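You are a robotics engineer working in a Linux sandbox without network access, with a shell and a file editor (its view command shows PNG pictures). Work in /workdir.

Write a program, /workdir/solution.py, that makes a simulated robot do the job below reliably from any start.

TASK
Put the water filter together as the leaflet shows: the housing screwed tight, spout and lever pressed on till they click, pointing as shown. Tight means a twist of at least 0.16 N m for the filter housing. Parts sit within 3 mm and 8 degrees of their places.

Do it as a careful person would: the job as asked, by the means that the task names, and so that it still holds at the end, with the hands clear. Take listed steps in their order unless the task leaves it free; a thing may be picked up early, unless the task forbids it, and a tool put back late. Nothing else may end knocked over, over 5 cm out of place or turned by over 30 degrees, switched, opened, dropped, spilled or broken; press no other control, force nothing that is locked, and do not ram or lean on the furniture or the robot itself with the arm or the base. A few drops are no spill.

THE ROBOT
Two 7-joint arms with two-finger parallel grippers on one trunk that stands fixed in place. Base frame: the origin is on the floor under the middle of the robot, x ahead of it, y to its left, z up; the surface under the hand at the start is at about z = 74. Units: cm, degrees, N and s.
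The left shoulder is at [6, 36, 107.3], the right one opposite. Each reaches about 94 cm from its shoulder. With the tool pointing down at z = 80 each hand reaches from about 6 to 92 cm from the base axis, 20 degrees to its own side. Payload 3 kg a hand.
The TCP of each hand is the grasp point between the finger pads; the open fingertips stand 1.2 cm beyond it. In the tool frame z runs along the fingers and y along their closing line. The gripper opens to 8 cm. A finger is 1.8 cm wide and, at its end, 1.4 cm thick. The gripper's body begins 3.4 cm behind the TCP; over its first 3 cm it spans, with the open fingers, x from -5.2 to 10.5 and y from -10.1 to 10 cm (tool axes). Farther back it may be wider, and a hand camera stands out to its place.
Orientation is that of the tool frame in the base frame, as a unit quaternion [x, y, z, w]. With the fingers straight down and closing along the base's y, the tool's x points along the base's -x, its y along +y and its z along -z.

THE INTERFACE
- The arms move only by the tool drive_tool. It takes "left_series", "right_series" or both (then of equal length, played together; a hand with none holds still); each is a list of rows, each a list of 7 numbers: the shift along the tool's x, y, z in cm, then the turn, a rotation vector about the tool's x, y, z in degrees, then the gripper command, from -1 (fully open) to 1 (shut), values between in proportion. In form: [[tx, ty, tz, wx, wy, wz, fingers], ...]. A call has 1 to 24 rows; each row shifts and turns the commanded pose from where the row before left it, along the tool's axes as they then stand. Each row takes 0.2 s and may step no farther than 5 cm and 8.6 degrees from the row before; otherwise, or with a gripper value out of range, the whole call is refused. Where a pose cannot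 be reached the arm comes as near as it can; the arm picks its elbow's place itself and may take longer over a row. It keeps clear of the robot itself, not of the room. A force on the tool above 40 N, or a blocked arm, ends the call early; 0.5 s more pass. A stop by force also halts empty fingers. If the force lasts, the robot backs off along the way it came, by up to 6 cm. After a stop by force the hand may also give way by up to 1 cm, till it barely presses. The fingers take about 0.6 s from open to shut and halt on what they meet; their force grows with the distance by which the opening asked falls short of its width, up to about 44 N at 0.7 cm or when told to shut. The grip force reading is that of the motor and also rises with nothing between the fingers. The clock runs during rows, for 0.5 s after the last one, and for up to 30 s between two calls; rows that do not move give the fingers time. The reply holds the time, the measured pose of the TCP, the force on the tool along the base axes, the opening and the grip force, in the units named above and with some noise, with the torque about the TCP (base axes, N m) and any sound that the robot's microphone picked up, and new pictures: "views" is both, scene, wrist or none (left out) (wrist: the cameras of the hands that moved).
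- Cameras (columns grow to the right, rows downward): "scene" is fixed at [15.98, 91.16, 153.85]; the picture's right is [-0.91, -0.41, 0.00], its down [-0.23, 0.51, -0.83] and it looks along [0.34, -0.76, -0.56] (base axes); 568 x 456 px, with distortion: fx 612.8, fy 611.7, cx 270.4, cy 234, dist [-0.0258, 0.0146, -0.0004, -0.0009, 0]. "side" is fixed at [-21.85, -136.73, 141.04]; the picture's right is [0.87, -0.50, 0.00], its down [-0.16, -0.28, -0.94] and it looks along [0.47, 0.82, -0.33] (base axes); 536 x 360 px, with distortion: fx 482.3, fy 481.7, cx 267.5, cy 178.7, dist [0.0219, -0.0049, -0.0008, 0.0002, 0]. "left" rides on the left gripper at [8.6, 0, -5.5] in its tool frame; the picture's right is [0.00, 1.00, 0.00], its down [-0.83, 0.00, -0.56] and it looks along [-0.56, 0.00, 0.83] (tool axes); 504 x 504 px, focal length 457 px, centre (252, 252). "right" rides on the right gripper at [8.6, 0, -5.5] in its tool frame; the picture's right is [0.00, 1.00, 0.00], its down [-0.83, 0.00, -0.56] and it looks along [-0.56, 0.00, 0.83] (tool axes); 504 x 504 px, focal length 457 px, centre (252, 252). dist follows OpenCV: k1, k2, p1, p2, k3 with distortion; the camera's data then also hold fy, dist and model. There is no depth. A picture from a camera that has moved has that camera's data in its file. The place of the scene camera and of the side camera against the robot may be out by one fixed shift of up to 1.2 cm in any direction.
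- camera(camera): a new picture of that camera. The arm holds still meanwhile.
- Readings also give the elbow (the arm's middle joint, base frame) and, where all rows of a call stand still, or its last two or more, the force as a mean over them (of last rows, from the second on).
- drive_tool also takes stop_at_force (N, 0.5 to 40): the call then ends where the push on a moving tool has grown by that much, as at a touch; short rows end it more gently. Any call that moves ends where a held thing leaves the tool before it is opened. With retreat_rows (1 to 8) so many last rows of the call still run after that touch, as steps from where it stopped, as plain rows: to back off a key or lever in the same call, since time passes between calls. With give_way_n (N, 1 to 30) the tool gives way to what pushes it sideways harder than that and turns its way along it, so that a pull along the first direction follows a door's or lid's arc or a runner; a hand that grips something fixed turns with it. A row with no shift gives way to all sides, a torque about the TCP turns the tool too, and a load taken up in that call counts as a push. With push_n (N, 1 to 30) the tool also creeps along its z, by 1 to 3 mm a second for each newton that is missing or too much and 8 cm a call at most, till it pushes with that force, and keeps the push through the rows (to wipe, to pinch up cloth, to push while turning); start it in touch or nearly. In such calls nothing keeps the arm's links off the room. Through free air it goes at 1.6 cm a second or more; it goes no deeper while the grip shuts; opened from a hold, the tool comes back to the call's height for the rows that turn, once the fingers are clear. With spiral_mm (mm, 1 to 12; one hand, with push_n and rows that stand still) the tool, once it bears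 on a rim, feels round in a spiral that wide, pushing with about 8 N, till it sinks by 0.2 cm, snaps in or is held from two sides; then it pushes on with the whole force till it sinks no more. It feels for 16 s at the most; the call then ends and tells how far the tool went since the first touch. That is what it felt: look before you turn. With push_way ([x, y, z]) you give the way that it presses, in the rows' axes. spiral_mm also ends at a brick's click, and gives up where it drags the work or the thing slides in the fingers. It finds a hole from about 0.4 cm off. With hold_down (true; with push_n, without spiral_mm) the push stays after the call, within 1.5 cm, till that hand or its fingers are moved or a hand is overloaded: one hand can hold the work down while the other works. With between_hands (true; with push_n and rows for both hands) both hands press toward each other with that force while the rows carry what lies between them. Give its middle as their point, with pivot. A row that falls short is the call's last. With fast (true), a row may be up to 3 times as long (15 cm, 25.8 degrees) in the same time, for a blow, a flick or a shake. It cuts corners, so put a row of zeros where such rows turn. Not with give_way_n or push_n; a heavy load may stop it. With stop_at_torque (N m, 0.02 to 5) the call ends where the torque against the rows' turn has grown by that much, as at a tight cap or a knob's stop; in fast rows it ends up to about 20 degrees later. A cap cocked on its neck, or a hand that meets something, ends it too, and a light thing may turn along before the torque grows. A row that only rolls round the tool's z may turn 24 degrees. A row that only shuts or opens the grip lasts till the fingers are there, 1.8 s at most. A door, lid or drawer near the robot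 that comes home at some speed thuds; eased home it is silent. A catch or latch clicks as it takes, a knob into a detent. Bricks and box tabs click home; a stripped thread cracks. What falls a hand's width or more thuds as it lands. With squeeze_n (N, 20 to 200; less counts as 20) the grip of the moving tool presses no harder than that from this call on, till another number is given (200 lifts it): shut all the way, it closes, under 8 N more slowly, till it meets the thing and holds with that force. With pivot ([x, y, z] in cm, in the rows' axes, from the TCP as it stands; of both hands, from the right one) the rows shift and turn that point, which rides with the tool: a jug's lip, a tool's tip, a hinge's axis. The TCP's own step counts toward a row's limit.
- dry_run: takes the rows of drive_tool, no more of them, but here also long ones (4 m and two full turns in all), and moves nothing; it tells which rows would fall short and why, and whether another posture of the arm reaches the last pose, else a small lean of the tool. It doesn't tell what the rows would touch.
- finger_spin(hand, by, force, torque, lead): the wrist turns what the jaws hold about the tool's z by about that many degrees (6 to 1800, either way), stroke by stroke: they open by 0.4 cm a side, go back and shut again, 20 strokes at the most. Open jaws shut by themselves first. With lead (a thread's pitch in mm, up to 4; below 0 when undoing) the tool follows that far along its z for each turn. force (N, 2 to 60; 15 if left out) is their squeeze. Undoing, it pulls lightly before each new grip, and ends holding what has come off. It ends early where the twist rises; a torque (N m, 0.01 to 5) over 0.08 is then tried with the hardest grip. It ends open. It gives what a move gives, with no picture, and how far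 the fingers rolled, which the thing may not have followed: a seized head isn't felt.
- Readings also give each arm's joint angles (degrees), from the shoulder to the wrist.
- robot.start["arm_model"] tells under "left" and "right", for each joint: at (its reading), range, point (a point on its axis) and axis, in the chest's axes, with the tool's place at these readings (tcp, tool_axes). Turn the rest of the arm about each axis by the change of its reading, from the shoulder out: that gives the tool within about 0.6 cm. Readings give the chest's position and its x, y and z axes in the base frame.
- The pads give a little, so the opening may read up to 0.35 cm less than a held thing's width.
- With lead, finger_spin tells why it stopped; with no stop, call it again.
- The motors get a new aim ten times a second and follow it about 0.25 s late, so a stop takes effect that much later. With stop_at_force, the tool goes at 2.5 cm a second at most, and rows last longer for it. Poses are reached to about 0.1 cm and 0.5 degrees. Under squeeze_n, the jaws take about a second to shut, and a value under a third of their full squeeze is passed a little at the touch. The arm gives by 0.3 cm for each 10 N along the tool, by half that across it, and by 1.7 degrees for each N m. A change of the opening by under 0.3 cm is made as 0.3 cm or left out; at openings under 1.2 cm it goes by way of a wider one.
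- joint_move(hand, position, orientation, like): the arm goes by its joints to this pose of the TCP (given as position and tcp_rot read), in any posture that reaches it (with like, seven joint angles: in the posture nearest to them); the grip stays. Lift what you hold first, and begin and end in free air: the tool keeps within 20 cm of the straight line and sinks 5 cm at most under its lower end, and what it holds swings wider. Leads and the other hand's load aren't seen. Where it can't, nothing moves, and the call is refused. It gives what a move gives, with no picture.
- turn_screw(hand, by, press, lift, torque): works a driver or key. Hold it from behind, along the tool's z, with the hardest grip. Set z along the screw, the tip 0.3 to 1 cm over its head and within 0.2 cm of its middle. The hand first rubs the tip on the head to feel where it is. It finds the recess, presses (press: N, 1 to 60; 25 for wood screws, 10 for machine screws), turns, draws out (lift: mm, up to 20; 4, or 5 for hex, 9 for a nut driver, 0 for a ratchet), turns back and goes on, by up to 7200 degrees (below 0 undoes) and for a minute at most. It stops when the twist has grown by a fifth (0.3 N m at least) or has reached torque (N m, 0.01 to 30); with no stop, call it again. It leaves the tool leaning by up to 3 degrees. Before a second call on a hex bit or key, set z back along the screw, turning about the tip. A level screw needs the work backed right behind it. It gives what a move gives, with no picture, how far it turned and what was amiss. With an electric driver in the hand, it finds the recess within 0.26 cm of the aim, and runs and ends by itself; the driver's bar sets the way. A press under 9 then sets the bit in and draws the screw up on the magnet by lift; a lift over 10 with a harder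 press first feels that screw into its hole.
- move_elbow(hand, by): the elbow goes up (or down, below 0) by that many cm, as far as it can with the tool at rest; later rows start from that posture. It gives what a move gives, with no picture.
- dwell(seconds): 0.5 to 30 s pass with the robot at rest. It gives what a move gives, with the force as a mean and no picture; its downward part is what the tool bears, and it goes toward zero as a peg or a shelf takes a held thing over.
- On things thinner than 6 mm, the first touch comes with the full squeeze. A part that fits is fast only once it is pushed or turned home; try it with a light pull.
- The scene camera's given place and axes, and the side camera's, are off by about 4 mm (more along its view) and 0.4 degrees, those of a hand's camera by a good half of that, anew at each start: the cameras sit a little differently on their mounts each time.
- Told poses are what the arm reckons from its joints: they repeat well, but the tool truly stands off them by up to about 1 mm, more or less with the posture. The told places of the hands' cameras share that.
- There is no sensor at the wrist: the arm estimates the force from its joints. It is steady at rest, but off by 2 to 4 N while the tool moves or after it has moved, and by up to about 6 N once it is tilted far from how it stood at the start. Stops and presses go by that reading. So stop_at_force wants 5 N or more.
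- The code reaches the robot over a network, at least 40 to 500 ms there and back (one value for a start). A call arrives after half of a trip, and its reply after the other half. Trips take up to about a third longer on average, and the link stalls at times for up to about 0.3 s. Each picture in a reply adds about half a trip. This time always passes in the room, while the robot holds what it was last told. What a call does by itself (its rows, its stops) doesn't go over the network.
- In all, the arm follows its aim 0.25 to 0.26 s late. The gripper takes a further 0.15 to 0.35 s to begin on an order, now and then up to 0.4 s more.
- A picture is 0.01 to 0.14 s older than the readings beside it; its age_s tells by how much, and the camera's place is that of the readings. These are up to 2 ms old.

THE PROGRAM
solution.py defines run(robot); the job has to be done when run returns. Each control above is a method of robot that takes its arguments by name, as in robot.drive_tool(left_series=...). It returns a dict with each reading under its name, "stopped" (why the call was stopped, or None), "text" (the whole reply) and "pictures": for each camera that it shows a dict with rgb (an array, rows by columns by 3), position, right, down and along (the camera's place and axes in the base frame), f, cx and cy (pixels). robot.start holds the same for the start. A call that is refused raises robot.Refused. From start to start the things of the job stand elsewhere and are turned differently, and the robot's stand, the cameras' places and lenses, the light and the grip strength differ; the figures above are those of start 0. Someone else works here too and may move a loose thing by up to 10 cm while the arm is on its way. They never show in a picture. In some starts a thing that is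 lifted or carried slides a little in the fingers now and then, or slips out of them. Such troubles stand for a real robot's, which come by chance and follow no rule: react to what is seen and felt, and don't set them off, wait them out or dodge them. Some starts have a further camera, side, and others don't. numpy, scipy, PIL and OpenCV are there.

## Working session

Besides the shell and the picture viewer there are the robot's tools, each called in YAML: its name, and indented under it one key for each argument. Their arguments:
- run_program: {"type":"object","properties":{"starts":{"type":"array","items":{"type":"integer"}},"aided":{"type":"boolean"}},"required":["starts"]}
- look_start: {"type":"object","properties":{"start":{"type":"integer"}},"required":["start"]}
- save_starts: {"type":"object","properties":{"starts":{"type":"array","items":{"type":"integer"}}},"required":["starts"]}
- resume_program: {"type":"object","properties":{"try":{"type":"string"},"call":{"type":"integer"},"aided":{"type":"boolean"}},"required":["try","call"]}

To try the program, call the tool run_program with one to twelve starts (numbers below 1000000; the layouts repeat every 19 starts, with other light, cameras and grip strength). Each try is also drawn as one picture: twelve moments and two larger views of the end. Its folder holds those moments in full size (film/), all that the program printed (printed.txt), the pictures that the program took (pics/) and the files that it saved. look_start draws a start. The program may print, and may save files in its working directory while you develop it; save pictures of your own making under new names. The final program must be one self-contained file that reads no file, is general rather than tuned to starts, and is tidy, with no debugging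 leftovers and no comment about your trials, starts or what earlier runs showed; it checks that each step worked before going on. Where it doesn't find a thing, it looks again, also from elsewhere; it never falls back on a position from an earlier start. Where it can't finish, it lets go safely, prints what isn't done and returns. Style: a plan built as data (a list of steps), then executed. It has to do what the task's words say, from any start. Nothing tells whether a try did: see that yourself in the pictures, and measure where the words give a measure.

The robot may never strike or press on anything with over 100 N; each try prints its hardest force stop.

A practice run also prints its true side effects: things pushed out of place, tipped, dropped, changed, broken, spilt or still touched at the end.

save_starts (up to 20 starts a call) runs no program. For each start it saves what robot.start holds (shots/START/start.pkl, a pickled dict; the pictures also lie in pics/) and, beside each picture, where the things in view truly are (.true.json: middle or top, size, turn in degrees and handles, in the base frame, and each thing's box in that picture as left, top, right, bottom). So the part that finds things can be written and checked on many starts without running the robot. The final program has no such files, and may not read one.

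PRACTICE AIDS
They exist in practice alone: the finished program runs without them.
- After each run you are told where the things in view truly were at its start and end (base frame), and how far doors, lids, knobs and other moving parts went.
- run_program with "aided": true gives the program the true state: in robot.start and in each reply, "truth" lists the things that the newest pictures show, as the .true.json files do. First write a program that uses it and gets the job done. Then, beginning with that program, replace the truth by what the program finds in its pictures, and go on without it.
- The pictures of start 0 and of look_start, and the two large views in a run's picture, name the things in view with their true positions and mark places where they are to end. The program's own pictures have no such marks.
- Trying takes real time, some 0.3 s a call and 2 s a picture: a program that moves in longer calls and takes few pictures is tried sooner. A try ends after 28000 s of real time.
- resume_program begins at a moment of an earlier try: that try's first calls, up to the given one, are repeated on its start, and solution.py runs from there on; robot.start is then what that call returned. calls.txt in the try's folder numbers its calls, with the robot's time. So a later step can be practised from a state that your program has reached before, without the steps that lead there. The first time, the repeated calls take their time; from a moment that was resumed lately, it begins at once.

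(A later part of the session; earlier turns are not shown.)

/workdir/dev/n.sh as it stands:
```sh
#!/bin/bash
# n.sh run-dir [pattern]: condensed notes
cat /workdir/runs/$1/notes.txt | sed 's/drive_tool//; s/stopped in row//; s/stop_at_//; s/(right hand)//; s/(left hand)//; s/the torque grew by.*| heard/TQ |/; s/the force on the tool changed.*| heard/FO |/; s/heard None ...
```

run_program:
  starts: [110,111,112]
  aided: true

```text
start 110: the program ran to its end; ended at 82 s after 46 calls; force stops 0; side effects: none; picture: runs/041_start110/film.png
truly, at the start (base frame, cm): water filter base middle [63.6, -2.1, 76.9], turned 180.0 degrees; rubber seal middle [37.5, -8.7, 74.6], turned -179.0 degrees; carbon cartridge middle [55.1, 15.2, 77.6], turned -57.0 degrees; pleated sleeve middle [70.4, 21.3, 78.2], turned 84.0 degrees; cartridge stopper middle [48.3, -25.4, 75.3], turned 36.0 degrees; filter housing middle [41.2, 8.8, 77.6], turned 135.0 degrees; filter spout middle [48.9, -12.0, 81.1], turned -98.0 degrees; filter lever middle [56.5, 27.9, 74.9], turned 101.0 degrees; divider middle [46.5, -37.9, 77.0], turned -180.0 degrees; divider middle [46.5, -42.1, 77.0], turned -180.0 degrees; spout stand middle [49.6, -7.4, 75.3], turned -98.0 degrees; divider rack middle [46.5, -40.0, 75.1], turned -90.0 degrees; upper tier middle [62.5, -35.0, 75.6], turned -180.0 degrees; leaflet middle [89.0, 5.4, 87.3], turned -98.0 degrees; inner lid middle [62.5, -44.5, 74.9], turned -180.0 degrees
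truly, at the end (base frame, cm): water filter base middle [63.6, -2.1, 76.9], turned 180.0 degrees; rubber seal middle [37.5, -8.7, 74.6], turned -179.0 degrees; carbon cartridge middle [55.1, 15.2, 77.6], turned -57.0 degrees; pleated sleeve middle [70.4, 21.3, 78.2], turned 84.0 degrees; cartridge stopper middle [48.3, -25.4, 75.3], turned 36.0 degrees; filter housing middle [41.2, 8.8, 77.6], turned 135.0 degrees; filter spout middle [48.9, -12.0, 81.1], turned -98.0 degrees; filter lever middle [59.1, 2.5, 78.0], turned -179.0 degrees; divider middle [46.5, -42.1, 77.0], turned -180.0 degrees; divider middle [46.5, -37.9, 77.0], turned -180.0 degrees; omelette cup middle [47.5, -64.5, 76.1], turned -99.0 degrees; teal mailer right inner wall middle [48.5, 56.9, 74.1], turned to 0.0 degrees (shut 90.0, open 0.0); teal mailer right front ear middle [40.6, 63.4, 74.1], turned to -0.0 degrees (shut 90.0, open 0.0); teal mailer right wall top middle [48.5, 59.8, 74.1], turned to 0.0 degrees (shut 90.0, open 0.0); divider rack middle [46.5, -40.0, 75.1], turned -90.0 degrees; sesame brittle packet middle [53.5, 46.8, 75.3], turned -2.0 degrees
truly, parts that move: teal mailer right inner wall turns from 90 (shut) to 0 (open) degrees: 0 at the start, 0 to 0 on the way, 0 at the end; teal mailer right wall top turns from 90 (shut) to 0 (open) degrees: 0 at the start, 0 to 0 on the way, 0 at the end; teal mailer right outer wall turns from 90 (shut) to 0 (open) degrees: -0 at the start, -0 to -0 on the way, -0 at the end; teal mailer right back ear turns from 90 (shut) to 0 (open) degrees: 0 at the start, 0 to 0 on the way, 0 at the end; teal mailer front wall turns from 90 (shut) to 0 (open) degrees: 0 at the start, 0 to 0 on the way, 0 at the end; teal mailer right front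 ear turns from 90 (shut) to 0 (open) degrees: -0 at the start, -0 to -0 on the way, -0 at the end

start 111: the program ran to its end; ended at 199 s after 100 calls; force stops 0; side effects: none; picture: runs/041_start111/film.png
truly, at the start (base frame, cm): water filter base middle [58.6, 7.8, 76.9], turned 99.0 degrees; rubber seal middle [39.3, 17.1, 74.6], turned 63.0 degrees; carbon cartridge middle [71.6, 21.0, 77.6], turned 105.0 degrees; pleated sleeve middle [60.0, 30.4, 78.2], turned 120.0 degrees; cartridge stopper middle [39.8, -5.8, 75.3], turned -121.0 degrees; filter housing middle [67.8, -10.7, 77.6], turned 168.0 degrees; filter spout middle [54.3, -17.6, 81.1], turned -82.0 degrees; filter lever middle [45.8, 18.3, 74.9], turned 94.0 degrees; divider middle [46.5, -37.9, 77.0], turned -180.0 degrees; spout stand middle [53.6, -13.0, 75.3], turned -82.0 degrees; upper tier middle [62.5, -35.0, 75.6], turned -180.0 degrees; divider middle [46.5, -42.1, 77.0], turned -180.0 degrees; divider rack middle [46.5, -40.0, 75.1], turned -90.0 degrees; inner lid middle [62.5, -44.5, 74.9], turned -180.0 degrees; sesame brittle packet middle [53.5, 46.8, 75.3], turned -2.0 degrees
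truly, at the end (base frame, cm): water filter base middle [58.6, 7.8, 76.9], turned 99.0 degrees; rubber seal middle [39.3, 17.1, 74.6], turned 63.0 degrees; carbon cartridge middle [71.6, 21.0, 77.6], turned 105.0 degrees; pleated sleeve middle [60.0, 30.4, 78.2], turned 120.0 degrees; cartridge stopper middle [39.8, -5.8, 75.3], turned -121.0 degrees; filter housing middle [67.8, -10.7, 77.6], turned 168.0 degrees; filter spout middle [54.3, -17.6, 81.1], turned -82.0 degrees; filter lever middle [62.5, 12.9, 78.0], turned 98.0 degrees; divider middle [46.5, -42.1, 77.0], turned -180.0 degrees; divider middle [46.5, -37.9, 77.0], turned -180.0 degrees; omelette cup middle [47.5, -64.5, 76.1], turned -99.0 degrees; teal mailer right inner wall middle [48.5, 56.8, 74.1], turned to 0.0 degrees (shut 90.0, open 0.0); teal mailer right front ear middle [40.6, 63.4, 74.1], turned to -0.0 degrees (shut 90.0, open 0.0); teal mailer right wall top middle [48.5, 59.8, 74.1], turned to 0.0 degrees (shut 90.0, open 0.0); divider rack middle [46.5, -40.0, 75.1], turned -90.0 degrees; sesame brittle packet middle [53.5, 46.8, 75.3], turned -2.0 degrees
truly, parts that move: teal mailer right inner wall turns from 90 (shut) to 0 (open) degrees: 0 at the start, 0 to 0 on the way, 0 at the end; teal mailer right front ear turns from 90 (shut) to 0 (open) degrees: -0 at the start, -0 to -0 on the way, -0 at the end; teal mailer right wall top turns from 90 (shut) to 0 (open) degrees: 0 at the start, 0 to 0 on the way, 0 at the end; teal mailer right outer wall turns from 90 (shut) to 0 (open) degrees: -0 at the start, -0 to -0 on the way, -0 at the end; teal mailer right back ear turns from 90 (shut) to 0 (open) degrees: 0 at the start, 0 to 0 on the way, 0 at the end; teal mailer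 front wall turns from 90 (shut) to 0 (open) degrees: 0 at the start, 0 to 0 on the way, 0 at the end

start 112: the program ran to its end; ended at 96 s after 49 calls; force stops 0; side effects: none; picture: runs/041_start112/film.png
truly, at the start (base frame, cm): water filter base middle [58.7, -12.6, 76.9], turned -63.0 degrees; rubber seal middle [46.6, 11.1, 74.6], turned -167.0 degrees; carbon cartridge middle [41.6, -13.0, 77.6], turned 52.0 degrees; pleated sleeve middle [51.8, 4.4, 78.2], turned -52.0 degrees; cartridge stopper middle [42.4, -0.6, 75.3], turned 53.0 degrees; filter housing middle [54.8, -37.7, 77.6], turned -17.0 degrees; filter spout middle [40.8, -29.2, 81.1], turned -81.0 degrees; filter lever middle [40.4, 11.2, 74.9], turned 164.0 degrees; divider middle [41.5, -52.9, 77.0], turned -180.0 degrees; divider middle [41.5, -57.1, 77.0], turned -180.0 degrees; upper tier middle [57.5, -50.0, 75.6], turned -180.0 degrees; divider rack middle [41.5, -55.0, 75.1], turned -90.0 degrees; inner lid middle [57.5, -59.5, 74.9], turned -180.0 degrees; spout stand middle [40.1, -24.6, 75.3], turned -81.0 degrees; sesame brittle packet middle [48.5, 31.8, 75.3], turned -2.0 degrees; leaflet middle [80.1, -4.5, 87.3], turned -90.0 degrees
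truly, at the end (base frame, cm): water filter base middle [58.7, -12.6, 76.9], turned -63.0 degrees; rubber seal middle [46.6, 11.1, 74.6], turned -167.0 degrees; carbon cartridge middle [41.6, -13.0, 77.6], turned 52.0 degrees; pleated sleeve middle [51.8, 4.4, 78.2], turned -52.0 degrees; cartridge stopper middle [42.4, -0.6, 75.3], turned 53.0 degrees; filter housing middle [54.8, -37.7, 77.6], turned -17.0 degrees; filter spout middle [40.8, -29.2, 81.1], turned -81.0 degrees; filter lever middle [56.6, -18.7, 78.0], turned -62.0 degrees; divider middle [41.5, -52.9, 77.0], turned -180.0 degrees; divider middle [41.5, -57.1, 77.0], turned -180.0 degrees; divider rack middle [41.5, -55.0, 75.1], turned -90.0 degrees; teal mailer right front ear middle [35.6, 48.4, 74.1], turned to -0.0 degrees (shut 90.0, open 0.0); teal mailer right outer wall middle [43.5, 47.8, 74.1], turned to -0.0 degrees (shut 90.0, open 0.0); teal mailer right wall top middle [43.5, 44.8, 74.1], turned to 0.0 degrees (shut 90.0, open 0.0); teal mailer right inner wall middle [43.5, 41.9, 74.1], turned to 0.0 degrees (shut 90.0, open 0.0); upper tier middle [57.5, -50.0, 75.6], turned -180.0 degrees
truly, parts that move: teal mailer right front ear turns from 90 (shut) to 0 (open) degrees: -0 at the start, -0 to -0 on the way, -0 at the end; teal mailer right outer wall turns from 90 (shut) to 0 (open) degrees: -0 at the start, -0 to -0 on the way, -0 at the end; teal mailer right wall top turns from 90 (shut) to 0 (open) degrees: 0 at the start, 0 to 0 on the way, 0 at the end; teal mailer right inner wall turns from 90 (shut) to 0 (open) degrees: 0 at the start, 0 to 0 on the way, 0 at the end
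```

```bash
cd /workdir/dev && P="TROUBLE|SLID|REFUSED|FORCED|Error|TIPPING|SET at|TAKE|note (lever)|SEAT"; for r in 110 111 112; do ./n.sh 041_start$r "$P" 135 | awk '$1>=17'; echo; done
```

```text
 19   37.7   note lever [56.45 27.9  74.89] h101.1 l0.1 ERR [-0.05  0.   -0.01] Y 101.0 tilt 0 sup 0.51 score 1.25
 24   45.0 TIPPING 0
 24   45.0 SEAT
 31   58.3   note lever [59.11  2.53 78.35] h179.8 l0.0 ERR [ 0.11  0.03 -1.35] Y -179.0 tilt 1 sup 0.26 score 0.69
 34   61.2   note lever [59.11  2.55 78.08] h-178.8 l0.1 ERR [ 0.01  0.05 -0.02] Y -179.0 tilt 0 sup 0.54 score 1.30
 39   70.8   note lever [59.12  2.55 78.05] h179.8 l0.0 ERR [ 0.02  0.05 -0.05] Y -179.0 tilt 0 sup 0.54 score 1.30
 42   73.8   note lever [59.13  2.59 77.89] h-179.0 l0.0 ERR [ 0.03  0.09 -0.11] Y -179.0 tilt 0 sup 0.54 score 1.31

 19   36.2   note lever [45.78 18.38 74.87] h92.8 l0.1 ERR [-0.02  0.08 -0.03] Y 94.0 tilt 0 sup 0.52 score 1.34
 24   43.6 TIPPING 17
 28   55.1   note lever [47.7  13.35 75.73] h162.0 l72.8 ERR [ 0.   -0.15 -2.07] Y 166.0 tilt 73 sup 0.34 score 1.15
 30   58.0   SET at lean 73 base [58.6, 7.8] 99.0 lever [ 7.1 10.7  0.9] y108 t90
 36   68.5   note lever [47.34 13.56 75.73] h159.3 l72.8 ERR [-0.46  0.26  0.83] Y -153.0 tilt 90 sup 0.52 score 1.18
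 36   68.5 TIPPING 0
 36   68.5 TAKE lever right tilt 47 worth 3.3
 41   85.0   note lever [47.77 13.41 74.96] h-151.7 l90.0 ERR [-0.03  0.11  0.06] Y -153.0 tilt 90 sup 0.26 score 0.80
 41   85.0 TIPPING 0
 41   85.0 TAKE lever right tilt 47 worth 2.1
 46   97.5   note lever [47.77 13.41 74.95] h-152.1 l89.9 ERR [-0.03  0.11  0.05] Y -153.0 tilt 90 sup 0.22 score 0.75
 51  105.6 TIPPING 0
 56  121.4   note lever [51.67 24.54 75.25] h60.0 l20.0 ERR [ 0.07  0.04 -2.15] Y 58.0 tilt 20 sup 0.25 score 0.19
 58  124.3   SET at lean 20 base [58.6, 7.8] 99.0 lever [17.1  5.5  0.9] y-44 t0
 64  134.3   note lever [51.23 24.04 75.25] h58.0 l20.0 ERR [-0.17  0.04  0.35] Y 55.0 tilt 0 sup 0.64 score 1.32
 64  134.3 TAKE lever left tilt 0 worth 4.0
 68  145.0   note lever [51.33 24.1  74.9 ] h55.2 l0.0 ERR [-0.07  0.1  -0.  ] Y 55.0 tilt 0 sup 0.25 score 0.81
 68  145.0 TAKE lever left tilt 0 worth 5.2
 73  157.3   note lever [51.33 24.09 74.89] h55.3 l0.0 ERR [-0.07  0.09 -0.01] Y 55.0 tilt 0 sup 0.26 score 0.91
 78  165.0 SEAT
 85  175.8   note lever [62.37 13.06 78.34] h99.3 l0.0 ERR [-0.03  0.06 -1.26] Y 98.0 tilt 1 sup 0.28 score 0.63
 88  178.7   note lever [62.32 12.99 78.1 ] h98.3 l0.1 ERR [-0.08  0.09 -0.  ] Y 98.0 tilt 0 sup 0.66 score 1.04
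 93  189.0   note lever [62.37 13.03 78.04] h99.0 l0.0 ERR [-0.03  0.13 -0.06] Y 98.0 tilt 0 sup 0.66 score 1.04
 96  191.9   note lever [62.33 12.99 77.93] h98.2 l0.0 ERR [-0.17  0.09 -0.07] Y 98.0 tilt 0 sup 0.66 score 1.07

 21   42.7   note lever [40.35 11.15 74.89] h163.9 l0.0 ERR [-0.05 -0.05 -0.01] Y 164.0 tilt 0 sup 0.52 score 1.21
 26   51.1 TIPPING 0
 26   51.1 SEAT
 34   68.6   note lever [ 56.64 -18.68  78.35] h-63.1 l0.0 ERR [-0.06 -0.08 -1.35] Y -62.0 tilt 0 sup 0.18 score 0.71
 37   71.7   note lever [ 56.67 -18.74  78.06] h-61.9 l0.1 ERR [ 0.07 -0.04 -0.04] Y -62.0 tilt 0 sup 0.53 score 1.27
 42   83.6   note lever [ 56.65 -18.68  78.05] h-63.2 l0.0 ERR [ 0.05  0.02 -0.05] Y -62.0 tilt 0 sup 0.53 score 1.27
 45   87.2   note lever [ 56.71 -18.72  77.88] h-61.8 l0.1 ERR [ 0.11 -0.02 -0.12] Y -62.0 tilt 0 sup 0.54 score 1.29
```

```bash
cd /workdir/dev && cat build.sh && wc -l src/*.py && cat tail.py | head -120
```

```text
#!/bin/bash
# build.sh [final] | build.sh "drop,parts" "only,parts"
cd /workdir/dev; if [ "$1" = final ]; then cat src/*.py > ../solution.py; else cat src/*.py tail.py > ../solution.py
[ -n "$1" ] && echo "_DROP += '$1'.split(',')" >> ../solution.py
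[ -n "$3" ] && echo "_TIP.update($3)" >> ../solution.py
[ -n "$2" ] && echo "PLAN[:] = [s for s in PLAN if s.part in '$2'.split(',')]" >> ../solution.py; fi
python -c "import ast;ast.parse(open('/workdir/solution.py').read())"; wc -l ../solution.py
   94 src/a_geometry.py
  192 src/b_solids.py
   78 src/c_chain.py
   70 src/d_parts.py
  157 src/e_vision.py
  190 src/f_find.py
  150 src/g_arm.py
  290 src/h_planning.py
  672 src/i_job.py
 1893 total


# ---- development logging
import pickle, time, traceback
np.set_printoptions(precision=2, suppress=True, linewidth=200)
_DROP=[]
_LOG, _NOTES, _ST = [], [], {'t': 0, 'truth': {}}
_CEN={'seal':('rubber seal',(0,0,.6)),'cartridge':('carbon cartridge',(0,0,3.65)),'sleeve':('pleated sleeve',(0,0,4.2)),'stopper':('cartridge stopper',(0,0,1.3)),'housing':('filter housing',(0,0,6.5)),'spout':('filter spout',(2.45,0,5.87)),'lever':('filter lever',(0,-1.05,.9)),'base':('water filter base',(0,.9,2.9)),'stand':('spout stand',(0,0,1.35))}
def _say(*a): _NOTES.append(f"{len(_LOG)-1:3d} {_ST['t']:6.1f} "+' '.join(str(x) for x in a))
def _err(name, thing):
    t=_ST['truth'].get(_CEN[name][0]); c=carry(thing.pose,_CEN[name][1]); s=f"{name} {c} h{heading(thing.pose):.1f} l{lean(thing.pose):.1f}"
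    return s+(f" ERR {c-t['centre']} true yaw {t['yaw']} tilt {t['tilt']}" if t else '')
def _inhand(o):
    j=_ST.get('job')
    if not j or 'left_position' not in o: return
    for h,a in j.arms.items():
        if a.load is None: _ST.pop(h,None); continue
        n=next((n for n,k in KINDS.items() if k.shape is a.load.shape),'seal'); t=[t for t in o.get('truth') or [] if t['name']==_CEN[n][0]]
        if not t: continue
        p=carry(inverse(frame(o[h+'_position'],Rotation.from_quat(o[h+'_tcp_rot']).as_matrix())),t[0]['centre'])
        p0=_ST.get(h,carry(a.load.pose,_CEN[n][1]))
        if np.linalg.norm(p-p0)>.25: _say('  SLID',n,p-p0,'tilt',t[0]['tilt'],'z',t[0]['centre'][2],'w',o[h+'_width']); p0=p
        _ST[h]=p0
def _moved(o):
    j=_ST.get('job'); last=_ST.setdefault('last',{})
    for t in o.get('truth') or []:
        if 'tilt' not in t or 'centre' not in t or t['name'].startswith('divider') or t['name']=='leaflet': continue
        p=last.get(t['name']); last[t['name']]=t
        if p is None: continue
        near=min([np.linalg.norm(np.subtract(o[h+'_position'],t['centre'])) for h in('left','right') if h+'_position' in o] or [0])
        held=j and any(a.load is not None and _CEN[next((n for n,k in KINDS.items() if k.shape is a.load.shape),'seal')][0]==t['name'] for a in j.arms.values())
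        d=np.subtract(t['centre'],p['centre'])
        if not held and (np.linalg.norm(d)>1.6 or abs(t['tilt']-p['tilt'])>10): _say('  MOVED',t['name'],d,'to',t['centre'],'tilt',t['tilt'],'dyaw',wrap(t['yaw']-p['yaw']),'hand',round(near))
    _ST['now']=last
def _state():
    n=_ST.get('now',{}); b=n.get('water filter base')
    if not b: return ''
    B=frame(b['centre'])@turn(Z,b['yaw'])@frame(-np.array(_CEN['base'][1]))
    return f"base {b['centre'][:2]} {b['yaw']} "+' '.join(f"{k} {carry(inverse(B),n[v[0]]['centre']).round(1)} y{wrap(n[v[0]]['yaw']-b['yaw']):.0f} t{n[v[0]]['tilt']}" for k,v in _CEN.items() if k==_ST.get('part') and v[0] in n)
class _Proxy:
    def __init__(s, robot): s._r = robot; s.start = robot.start; s.Refused = robot.Refused; _LOG.append(('start', {}, dict(robot.start)))
    def __getattr__(s, name):
        def call(**kw):
            if len(_LOG)>650: raise RuntimeError('watchdog')
            j=_ST.get('job');a=j and j.holder
            if a and _ST.get('part') in _DROP and name=='drive_tool' and len(kw)==1 and len(rows:=list(kw.values())[0])>=5 and np.abs(np.array(rows)[:,:3]).sum()>8:
                _DROP.remove(_ST['part']);k=list(kw)[0];g=rows[0][6];z=a.pose[2,3];n=2
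                wide=1-(a.grip.width+1.2)/4
                s._r.drive_tool(**{k:rows[:2]+[r[:6]+[wide] for r in rows[2:5]]});kw={k:[[0]*6+[g]]}
                o=dict(s._r.drive_tool(**kw));o['stopped']='the held thing left the tool';_LOG.append((name,kw,o));_say('FORCED DROP');_inhand(o);_moved(o);return o
            try: o = getattr(s._r, name)(**kw)
            except s.Refused as e: _LOG.append((name, kw, str(e))); _say('REFUSED',name,e); raise
            _LOG.append((name, kw, dict(o))); _ST['t']=o.get('time_s',_ST['t'])
            if name=='camera': _ST['truth']={t['name']:t for t in o.get('truth') or [] if 'centre' in t}
            _inhand(o); _moved(o)
            h='left' if 'left_series' in kw or kw.get('hand')=='left' else 'right'
            if o.get('stopped') or o.get('heard') or 'push_n' in kw: _say('   *',name,{k:v for k,v in kw.items() if 'series' not in k and k not in('position','like','orientation')},'|',str(o.get('stopped'))[:70],'| heard',o.get('heard'),'z',o[h+'_position'][2],'F',o[h+'_contact_force'],'T',o[h+'_wrist_torque'],'w',o[h+'_width'],'j7',o[h+'_joint angles'][6],_state())
            return o
        return call
def _wrap(cls,name,after=None,before=None):
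    f=getattr(cls,name)
    def g(*a,**k):
        if before: before(*a,**k)
        try: r=f(*a,**k)
        except Trouble as e:
            if not getattr(e,'said',0): _say('TROUBLE in',name,e); e.said=1
            raise
        if after: after(r,*a,**k)
        return r
    setattr(cls,name,g)
_fit=fit
def fit(*a,**k):
    r=_fit(*a,**k); _ST['sup']=r[1]; return r
_wrap(Search,'judge',lambda r,*a,**k:_ST.update(score=r[0]))
_wrap(Job,'note',lambda r,j,n,t:_say('  note',_err(n,t),f"sup {_ST.get('sup',0):.2f} score {_ST.get('score',0):.2f}"))
_wrap(Job,'see_load',lambda r,j,arm,*a:_say('  load',_err(next((n for n,k in KINDS.items() if k.shape is arm.load.shape),'seal'),arm.held),f"sup {r:.2f} w {arm.width} inhand {arm.load.pose[:3,3]}"))
_wrap(Job,'take',lambda r,j,s,leg:None,lambda j,s,leg:_say('TAKE',s.part,leg.arm.side,'tilt',round(lean(leg.grip.tool@DOWN)),'worth',round(leg.worth,1)))
for _n in 'survey look_for set_down seat tighten click see_on_base point_right rule_out_elsewhere put_away look_near'.split(): _wrap(Job,_n,None,lambda *a,_n=_n,**k:_say(_n.upper()))
_wrap(Job,'put');_wrap(Job,'tighten');_wrap(Job,'see_on_base',lambda r,*a:_say('  seen',r));_wrap(Job,'stroke',lambda r,j,*a:_say('  turned',round(j.turned),r));_wrap(Job,'do',None,lambda j,s:_ST.update(job=j,part=s.part))
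_TIP={}
_EXTRA=dict(seal=spare_grips(SEAL,.9,2.6,(45,40,-30),depth=.5),lever=along_lever(1.25,(45,40,-30))+along_lever(.7,(135,130,-120),.2),stopper=spare_grips(STOPPER,1.17,4.8,(45,42,72,68,-58,-175,175),depth=.5))
_nl=Job.next_leg
def _next(j,step):
    if not _TIP.get(step.part): return _nl(j,step)
    here=j.holder.held if j.holder else j.things[step.part];A=list(j.arms.values());room=j.room(step.part)
    spots=np.unique(np.round([carry(s,here.shape.middle)[:2] for s in j.stops(step._replace(topples=()),Thing(here.shape,frame(here.middle)))[:48]]),axis=0);spots=spots[np.argsort(np.linalg.norm(spots-here.middle[:2],axis=1))][:8]
    if j.holder: G=[j.holder.grip._replace(tool=inverse(j.holder.load.pose))];st=Hold(j.holder)
    else:
        G=[g for g in step.grips if not g.for_seating]+_EXTRA.get(step.part,[]);G=best_few(G,Reach(A,here.pose,step.equals,G,room).by_grip()) or G[:1];st=Reach(A,here.pose,step.equals,G,room)
    L=[best_leg(st,Reach(A,frame([*p,TABLE+.6+_TIP[step.part][0][2,3]])@turn(Z,y)@resting(here.shape,_TIP[step.part][0])[0],step.equals,G,room),G) for p in spots for y in range(0,360,60)]
    L=[l for l in L if l];_say('TIPPING',len(L))
    if not L:
        if j.holder: _TIP[step.part]=[]
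        return _nl(j,step)
    return max(L,key=first)
Job.next_leg=_next
_wrap(Job,'set_down',lambda r,j,s,leg:(_say('  SET at lean',round(lean(leg.end)),_state()),_TIP.get(s.part) and _TIP[s.part].pop(0)))
_run = run
def run(robot):
    try: _run(_Proxy(robot))
    except Exception: print(traceback.format_exc()[-100:]); _say(traceback.format_exc())
    finally: pickle.dump(_LOG, open('log.pkl', 'wb')); open('notes.txt','w').write('\n'.join(_NOTES)+'\n')
```

```bash
cd /workdir/dev && cat src/a_*.py src/b_*.py src/c_*.py
```

```text
import contextlib
import functools
import itertools
from typing import NamedTuple

import cv2
import numpy as np
from scipy.spatial.transform import Rotation

X, Y, Z = np.eye(3)


def first(items):
    return items[0]


def unit(v):
    v = np.asarray(v, float)
    return v / np.maximum(np.linalg.norm(v, axis=-1, keepdims=True), 1e-12)


def frame(position=(0, 0, 0), rotation=np.eye(3)):
    pose = np.eye(4)
    pose[:3, :3], pose[:3, 3] = rotation, position
    return pose


def shift(x=0.0, y=0.0, z=0.0):
    return frame((x, y, z))


def turn(axis, degrees):
    return frame(rotation=Rotation.from_rotvec(np.radians(degrees) * np.asarray(axis, float)).as_matrix())


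def inverse(pose):
    return frame(-pose[:3, :3].T @ pose[:3, 3], pose[:3, :3].T)


def carry(pose, points):
    """The points of a frame, in the frame that it stands in."""
    return np.asarray(points, float) @ pose[:3, :3].T + pose[:3, 3]


def raised(pose, height):
    return shift(z=height) @ pose


def at_level(pose, z):
    return raised(pose, z - pose[2, 3])


def rotation_between(start, end):
    """Rotation vector in degrees, in the axes of start."""
    return np.degrees(Rotation.from_matrix(start[:3, :3].T @ end[:3, :3]).as_rotvec())


def distance(a, b):
    return float(np.linalg.norm(a[:3, 3] - b[:3, 3]))


def angle(a, b):
    return float(np.linalg.norm(rotation_between(a, b)))


def wrap(degrees):
    return (degrees + 180) % 360 - 180


def heading(pose):
    return float(np.degrees(np.arctan2(pose[1, 0], pose[0, 0])))


def lean(pose):
    """Degrees between the z of the pose and straight up."""
    return float(np.degrees(np.arccos(np.clip(pose[2, 2], -1, 1))))


def between(start, end, spin=0.0, stride=4.0, swing=7.5):
    """Poses on the straight way from start to end, `spin` degrees of the turn being about the vertical."""
    rest = rotation_between(start, turn(Z, -spin) @ end)
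    count = int(max(np.ceil(distance(start, end) / stride), np.ceil((abs(spin) + np.linalg.norm(rest)) / swing), 1))
    return [frame(start[:3, 3] + (end[:3, 3] - start[:3, 3]) * part,
                  (turn(Z, spin * part) @ start @ turn(rest, part))[:3, :3])
            for part in np.arange(1, count + 1) / count]


def spin_between(start, end):
    """The part of the turn from start to end that is about the vertical, in degrees."""
    q = Rotation.from_matrix(end[:3, :3] @ start[:3, :3].T).as_quat()
    return float(wrap(2 * np.degrees(np.arctan2(q[2], q[3]))))


DOWN = turn(Y, 180)


# ---------------------------------------------------------------- solids

def spread(low, high, spacing):
    return np.linspace(low, high, int(np.ceil(abs(high - low) / spacing)) + 1)


def along(corners, spacing, least=2):
    """Evenly spaced points on a line through the corners, and its direction at each."""
    corners = np.asarray(corners, float)
    run = np.r_[0, np.cumsum(np.linalg.norm(np.diff(corners, axis=0), axis=1))]
    count = max(int(run[-1] / spacing), least)
    at = (np.arange(count) + 0.5) * run[-1] / count
    before, points, after = [np.column_stack([np.interp(at + step, run, c) for c in corners.T])
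                             for step in (-0.02, 0.0, 0.02)]
    return points, unit(after - before)


class Solid:
    """A cylinder along the z of the frame `at`; a `core` stretches it into a box with rounded corners."""

    def __init__(self, radius, low, high, paint=None, bore=0.0, lead_in=0.0, bevel=(0.0, 0.0), core=(0.0, 0.0),
                 at=np.eye(4), rims=True):
        self.radius, self.low, self.high, self.paint = radius, low, high, paint
        self.bore, self.lead_in, self.bevel, self.core, self.at, self.has_rims = bore, lead_in, bevel, core, at, rims
        self.back = np.linalg.inv(at)
        self.profile = sorted({(radius - bevel[0], low), (radius, low + bevel[0]),
                               (radius, high - bevel[1]), (radius - bevel[1], high)})
        self.hull = np.vstack([self.ring(r, z, 22.5) for r, z in self.profile])
        self.mouth = self.ring(bore, high, 22.5)

    def ring(self, radius, z, step=7.5):
        """The corners of a closed level outline."""
        arc = np.radians(np.arange(0, 91, step))
        corners = [(sx * self.core[0] + radius * np.cos(a), sy * self.core[1] + radius * np.sin(a), z)
                   for k, (sx, sy) in enumerate([(1, 1), (-1, 1), (-1, -1), (1, -1)]) for a in arc + k * np.pi / 2]
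        return carry(self.at, corners + corners[:1])

    def gap(self, points):
        """How far the points are outside the solid."""
        p = carry(self.back, points)
        x, y, z = np.abs(p[..., 0]) - self.core[0], np.abs(p[..., 1]) - self.core[1], p[..., 2]
        r = np.hypot(np.maximum(x, 0), np.maximum(y, 0)) + np.minimum(np.maximum(x, y), 0)
        side, end = r - self.radius, np.maximum(self.low - z, z - self.high)
        if self.bore:
            side = np.maximum(side, self.bore + np.clip(end + self.lead_in, 0, self.lead_in) - r)
        gap = np.hypot(np.maximum(side, 0), np.maximum(end, 0)) + np.minimum(np.maximum(side, end), 0)
        if any(self.bevel):
            corner = np.maximum(self.low - z + self.bevel[0], z - self.high + self.bevel[1])
            gap = np.maximum(gap, (r - self.radius + corner) * 0.707)
        return gap

    def skin(self, spacing):
        reach = np.add(self.core, self.radius)
        grid = np.stack(np.meshgrid(*[spread(-r, r, spacing) for r in reach], [self.low, self.high]), -1)
        faces = carry(self.at, grid.reshape(-1, 3))
        walls = [along(self.ring(self.radius, z), spacing, 6)[0] for z in spread(self.low, self.high, spacing)]
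        return np.vstack(walls + [faces[self.gap(faces) < 0.01]])

    def hides(self, points, eye):
        """Which of the points the solid hides from the eye."""
        ways = unit(eye - points)
        p, w = carry(self.back, points), ways @ self.back[:3, :3].T + 1e-9
        x, y = np.add(self.core, self.radius)
        cuts = (np.array([[[-x, -y, self.low]], [[x, y, self.high]]]) - p) / w
        enter = np.maximum(cuts.min(0).max(1), 0.1)
        leave = np.minimum(cuts.max(0).min(1), np.linalg.norm(eye - points, axis=1))
        hit = enter < leave
        depths = np.linspace(enter[hit], leave[hit], 16)[..., None]
        hit[hit] = self.gap(points[hit] + depths * ways[hit]).min(0) < -0.012
        return hit

    def rims(self):
        mouths = {(self.bore + self.lead_in - depth, z + way * depth)
                  for z, way in ((self.low, 1), (self.high, -1)) for depth in (0, self.lead_in) if self.bore}
        return [along(self.ring(r, z), 0.3, 28) for r, z in self.profile + sorted(mouths) if self.has_rims]

    def edges(self, eye):
        """The rims, and the two lines at which the wall turns away from the eye."""
        x, y, _ = carry(self.back, eye)
        wall = carry(self.back, self.ring(self.radius, 0))
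        bearings = wrap(np.degrees(np.arctan2(y - wall[:, 1], x - wall[:, 0]) - np.arctan2(y, x)))
        if np.ptp(bearings) > 170:
            return self.rims
        ends = np.outer([self.low + self.bevel[0], self.high - self.bevel[1]], Z)
        sides = wall[[bearings.argmin(), bearings.argmax()]]
        return self.rims + [along(carry(self.at, side + ends), 0.25, 1) for side in sides]


def box(low, high, paint=None, corner=0.0, at=np.eye(4), **more):
    middle, half = np.add(low, high) / 2, np.subtract(high, low) / 2
    return Solid(corner, low[2], high[2], paint, core=tuple(half[:2] - corner), at=at @ shift(*middle[:2]), **more)


def rod(start, end, radius, paint=None):
    way = np.subtract(end, start)
    rotation = Rotation.align_vectors([way], [Z])[0].as_matrix()
    return Solid(radius, 0, np.linalg.norm(way), paint, at=frame(start, rotation), rims=False)


class Shape:
    """A rigid body made of solids."""

    def __init__(self, solids, spacing=0.6):
        self.solids, self.spacing = solids, spacing
        self.hull = np.vstack([solid.hull for solid in solids])
        bulk = [np.prod(np.add(solid.core, solid.radius)) * (solid.high - solid.low) for solid in solids]
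        self.middle = np.average([solid.hull.mean(0) for solid in solids], axis=0, weights=bulk)

    def skin(self):
        return np.vstack([solid.skin(self.spacing) for solid in self.solids])

    def gap(self, points):
        return np.min([solid.gap(points) for solid in self.solids], axis=0)

    def edges(self, eye):
        points, ways = zip(*[edge for solid in self.solids for edge in solid.edges(eye)])
        return np.vstack(points), np.vstack(ways)


class Thing(NamedTuple):
    """A shape at a pose."""
    shape: Shape
    pose: np.ndarray

    @property
    def middle(self):
        return carry(self.pose, self.shape.middle)

    @property
    def hull(self):
        return carry(self.pose, self.shape.hull)

    @property
    def skin(self):
        return carry(self.pose, self.shape.skin)

    def moved(self, motion):
        return Thing(self.shape, motion @ self.pose)

    def gap(self, points):
        return self.shape.gap(carry(inverse(self.pose), points))

    def hides(self, points, eye):
        back = inverse(self.pose)
        points, eye = carry(back, points), carry(back, eye)
        return np.any([solid.hides(points, eye) for solid in self.shape.solids if solid.paint != "glass"], axis=0)


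# ---------------------------------------------------------------- the hand

CAMERA = shift(8.56, 0, -5.43) @ turn(Y, -34.2) @ turn(Z, 90)
PAD_MIDDLE = 0.3

PALM = Shape([
    box((-2.0, -10.2, -5.5), (2.0, 10.2, -3.4)),
    box((-2.5, -10.4, -8.0), (2.5, 10.4, -5.5), corner=1.0),
    box((-3.2, -10.6, -12.5), (3.2, 10.6, -8.0), corner=2.5),
    box((-5.3, -1.8, -8.3), (-2.0, 1.8, -4.3)),
    box((-1.45, -1.35, -2.8), (1.45, 1.35, 0.0), at=CAMERA),
    rod((9.0, 0, -6.9), (2.5, 0, -9.8), 0.7),
    Solid(4.8, -27.0, -10.0),
    box((0, -3.2, -15.0), (9.4, 3.2, -10.8), at=turn(Z, 135)),
], spacing=2.0)


class Fingers(Shape):
    """Both fingers at an opening. Their edges are the straight ones of the dark pads."""

    PAD_EDGES = np.array([[(0.672, 0.186, 1.148), (0.685, 0.836, 1.154)],
                          [(0.806, 0.936, 0.999), (0.835, 0.928, -0.301)],
                          [(0.754, 0.793, -0.503), (-0.796, 0.785, -0.514)],
                          [(-0.937, 0.104, -0.445), (-0.928, 0.708, -0.466)],
                          [(-0.917, 0.004, -0.309), (-0.893, -0.008, 0.189)]])

    def __init__(self, opening):
        half = self.half = opening / 2
        pad = (-0.9, half, -0.5), (0.9, half + 1.45, 1.2)
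        root = (-1.05, half + 0.8, -3.5), (1.05, half + 2.6, -0.5)
        super().__init__([box(*corners, at=turn(Z, side)) for corners in (pad, root) for side in (0, 180)])

    def edges(self, eye):
        points, ways = zip(*[along((line + self.half * Y) * (1, side, 1), 1.0, 12)
                             for line in self.PAD_EDGES for side in (1, -1)])
        return np.vstack(points), np.vstack(ways)


def hand(opening):
    return [Thing(PALM, np.eye(4)), Thing(Fingers(opening), np.eye(4))]


# ---------------------------------------------------------------- arm kinematics

class Chain:
    """The joints of one arm. All methods take a batch of postures or poses."""

    EASY = np.array([0.0, 10.0, 8.0, 110.0, 0.0, 60.0, -45.0])
    PULL = np.array([0.0, 0.0, 1.0, 0.0, 0.3, 0.0, 0.0])

    def __init__(self, model, chest):
        self.at = np.array(model["at"], float)
        self.low, self.high = np.array(model["range"], float).T
        self.points = carry(chest, model["point"])
        self.axes = unit(np.array(model["axis"]) @ chest[:3, :3].T)
        self.tool = chest @ frame(model["tcp"], np.array(model["tool_axes"]).T)
        self.shoulder = self.points[0]

    def forward(self, joints):
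        """Tool poses, and a point and the direction of each joint's axis."""
        moved = np.tile(np.eye(4), (len(joints), 1, 1))
        points, axes = [], []
        for k, change in enumerate(np.radians(joints - self.at).T):
            points.append(moved[:, :3, :3] @ self.points[k] + moved[:, :3, 3])
            axes.append(moved[:, :3, :3] @ self.axes[k])
            cross = np.cross(np.eye(3), self.axes[k])
            step = np.tile(np.eye(4), (len(joints), 1, 1))
            step[:, :3, :3] += np.multiply.outer(np.sin(change), cross)
            step[:, :3, :3] += np.multiply.outer(1 - np.cos(change), cross @ cross)
            step[:, :3, 3] = self.points[k] - step[:, :3, :3] @ self.points[k]
            moved = moved @ step
        return moved @ self.tool, np.stack(points, 1), np.stack(axes, 1)

    def solve(self, poses, joints, steps, pull=0.0):
        """Move the postures toward the poses. Gives them, and how many degrees each has to spare."""
        for _ in range(steps):
            tool, points, axes = self.forward(joints)
            twist = Rotation.from_matrix(poses[:, :3, :3] @ tool[:, :3, :3].transpose(0, 2, 1)).as_rotvec()
            error = np.hstack([(poses[:, :3, 3] - tool[:, :3, 3]) / 30, twist])
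            rate = np.concatenate([np.cross(axes, tool[:, None, :3, 3] - points) / 30, axes], 2).transpose(0, 2, 1)
            wish = np.radians(pull * self.PULL * (self.EASY - joints))[..., None]
            damped = rate @ rate.transpose(0, 2, 1) + 2e-3 * np.eye(6)
            change = wish + rate.transpose(0, 2, 1) @ np.linalg.solve(damped, error[..., None] - rate @ wish)
            change = np.degrees(change[..., 0])
            change /= np.maximum(np.abs(change).max(1, keepdims=True) / 25, 1)
            joints = np.clip(joints + change, self.low, self.high)
        spare = np.minimum(joints - self.low, self.high - joints)
        spare[:, 3] = np.minimum(joints[:, 3] - 32, 2 * (self.high[3] - joints[:, 3]))
        return joints, np.where(np.linalg.norm(error, axis=1) < 0.02, spare.min(1), -90.0)

    def postures(self, poses):
        """The elbow-up posture for each pose, and its degrees to spare."""
        poses = np.asarray(poses)
        joints = np.tile(self.EASY, (len(poses), 1))
        reach = poses[:, :3, 3] - 20 * poses[:, :3, 2] - self.shoulder
        joints[:, 0] = np.degrees(np.arctan2(reach[:, 1], reach[:, 0])) * np.sign(self.axes[0][2])
        tool, _, axes = self.forward(joints)
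        left_over = Rotation.from_matrix(poses[:, :3, :3] @ tool[:, :3, :3].transpose(0, 2, 1)).as_quat()
        roll = 2 * np.degrees(np.arctan2((left_over[:, :3] * axes[:, 6]).sum(1), left_over[:, 3]))
        joints[:, 6] = np.clip(joints[:, 6] + wrap(roll), self.low[6], self.high[6])
        joints, _ = self.solve(poses, joints, 14, pull=0.4)
        return self.solve(poses, joints, 3)

    def follow(self, path, joints):
        """The postures along a path from the given one, and the least degrees to spare at each."""
        postures, spares, joints = [], [], np.array([joints], float)
        for pose in path:
            joints, spare = self.solve(pose[None], joints, 3)
            postures.append(joints[0])
            spares.append(spare[0])
        return np.array(postures), np.array(spares)

    def balls(self, joints):
        """Centres of balls that cover the forearm and the wrist, in each posture."""
        _, points, axes = self.forward(joints)
        elbow, wrist = points[:, 3], points[:, 5]
        along = [wrist + (elbow - wrist) * part for part in (0.0, 0.2, 0.4, 0.6, 0.8, 1.0)]
        return np.stack(along + [wrist + side * axes[:, 5] for side in (-5.0, 5.0)], 1)
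```

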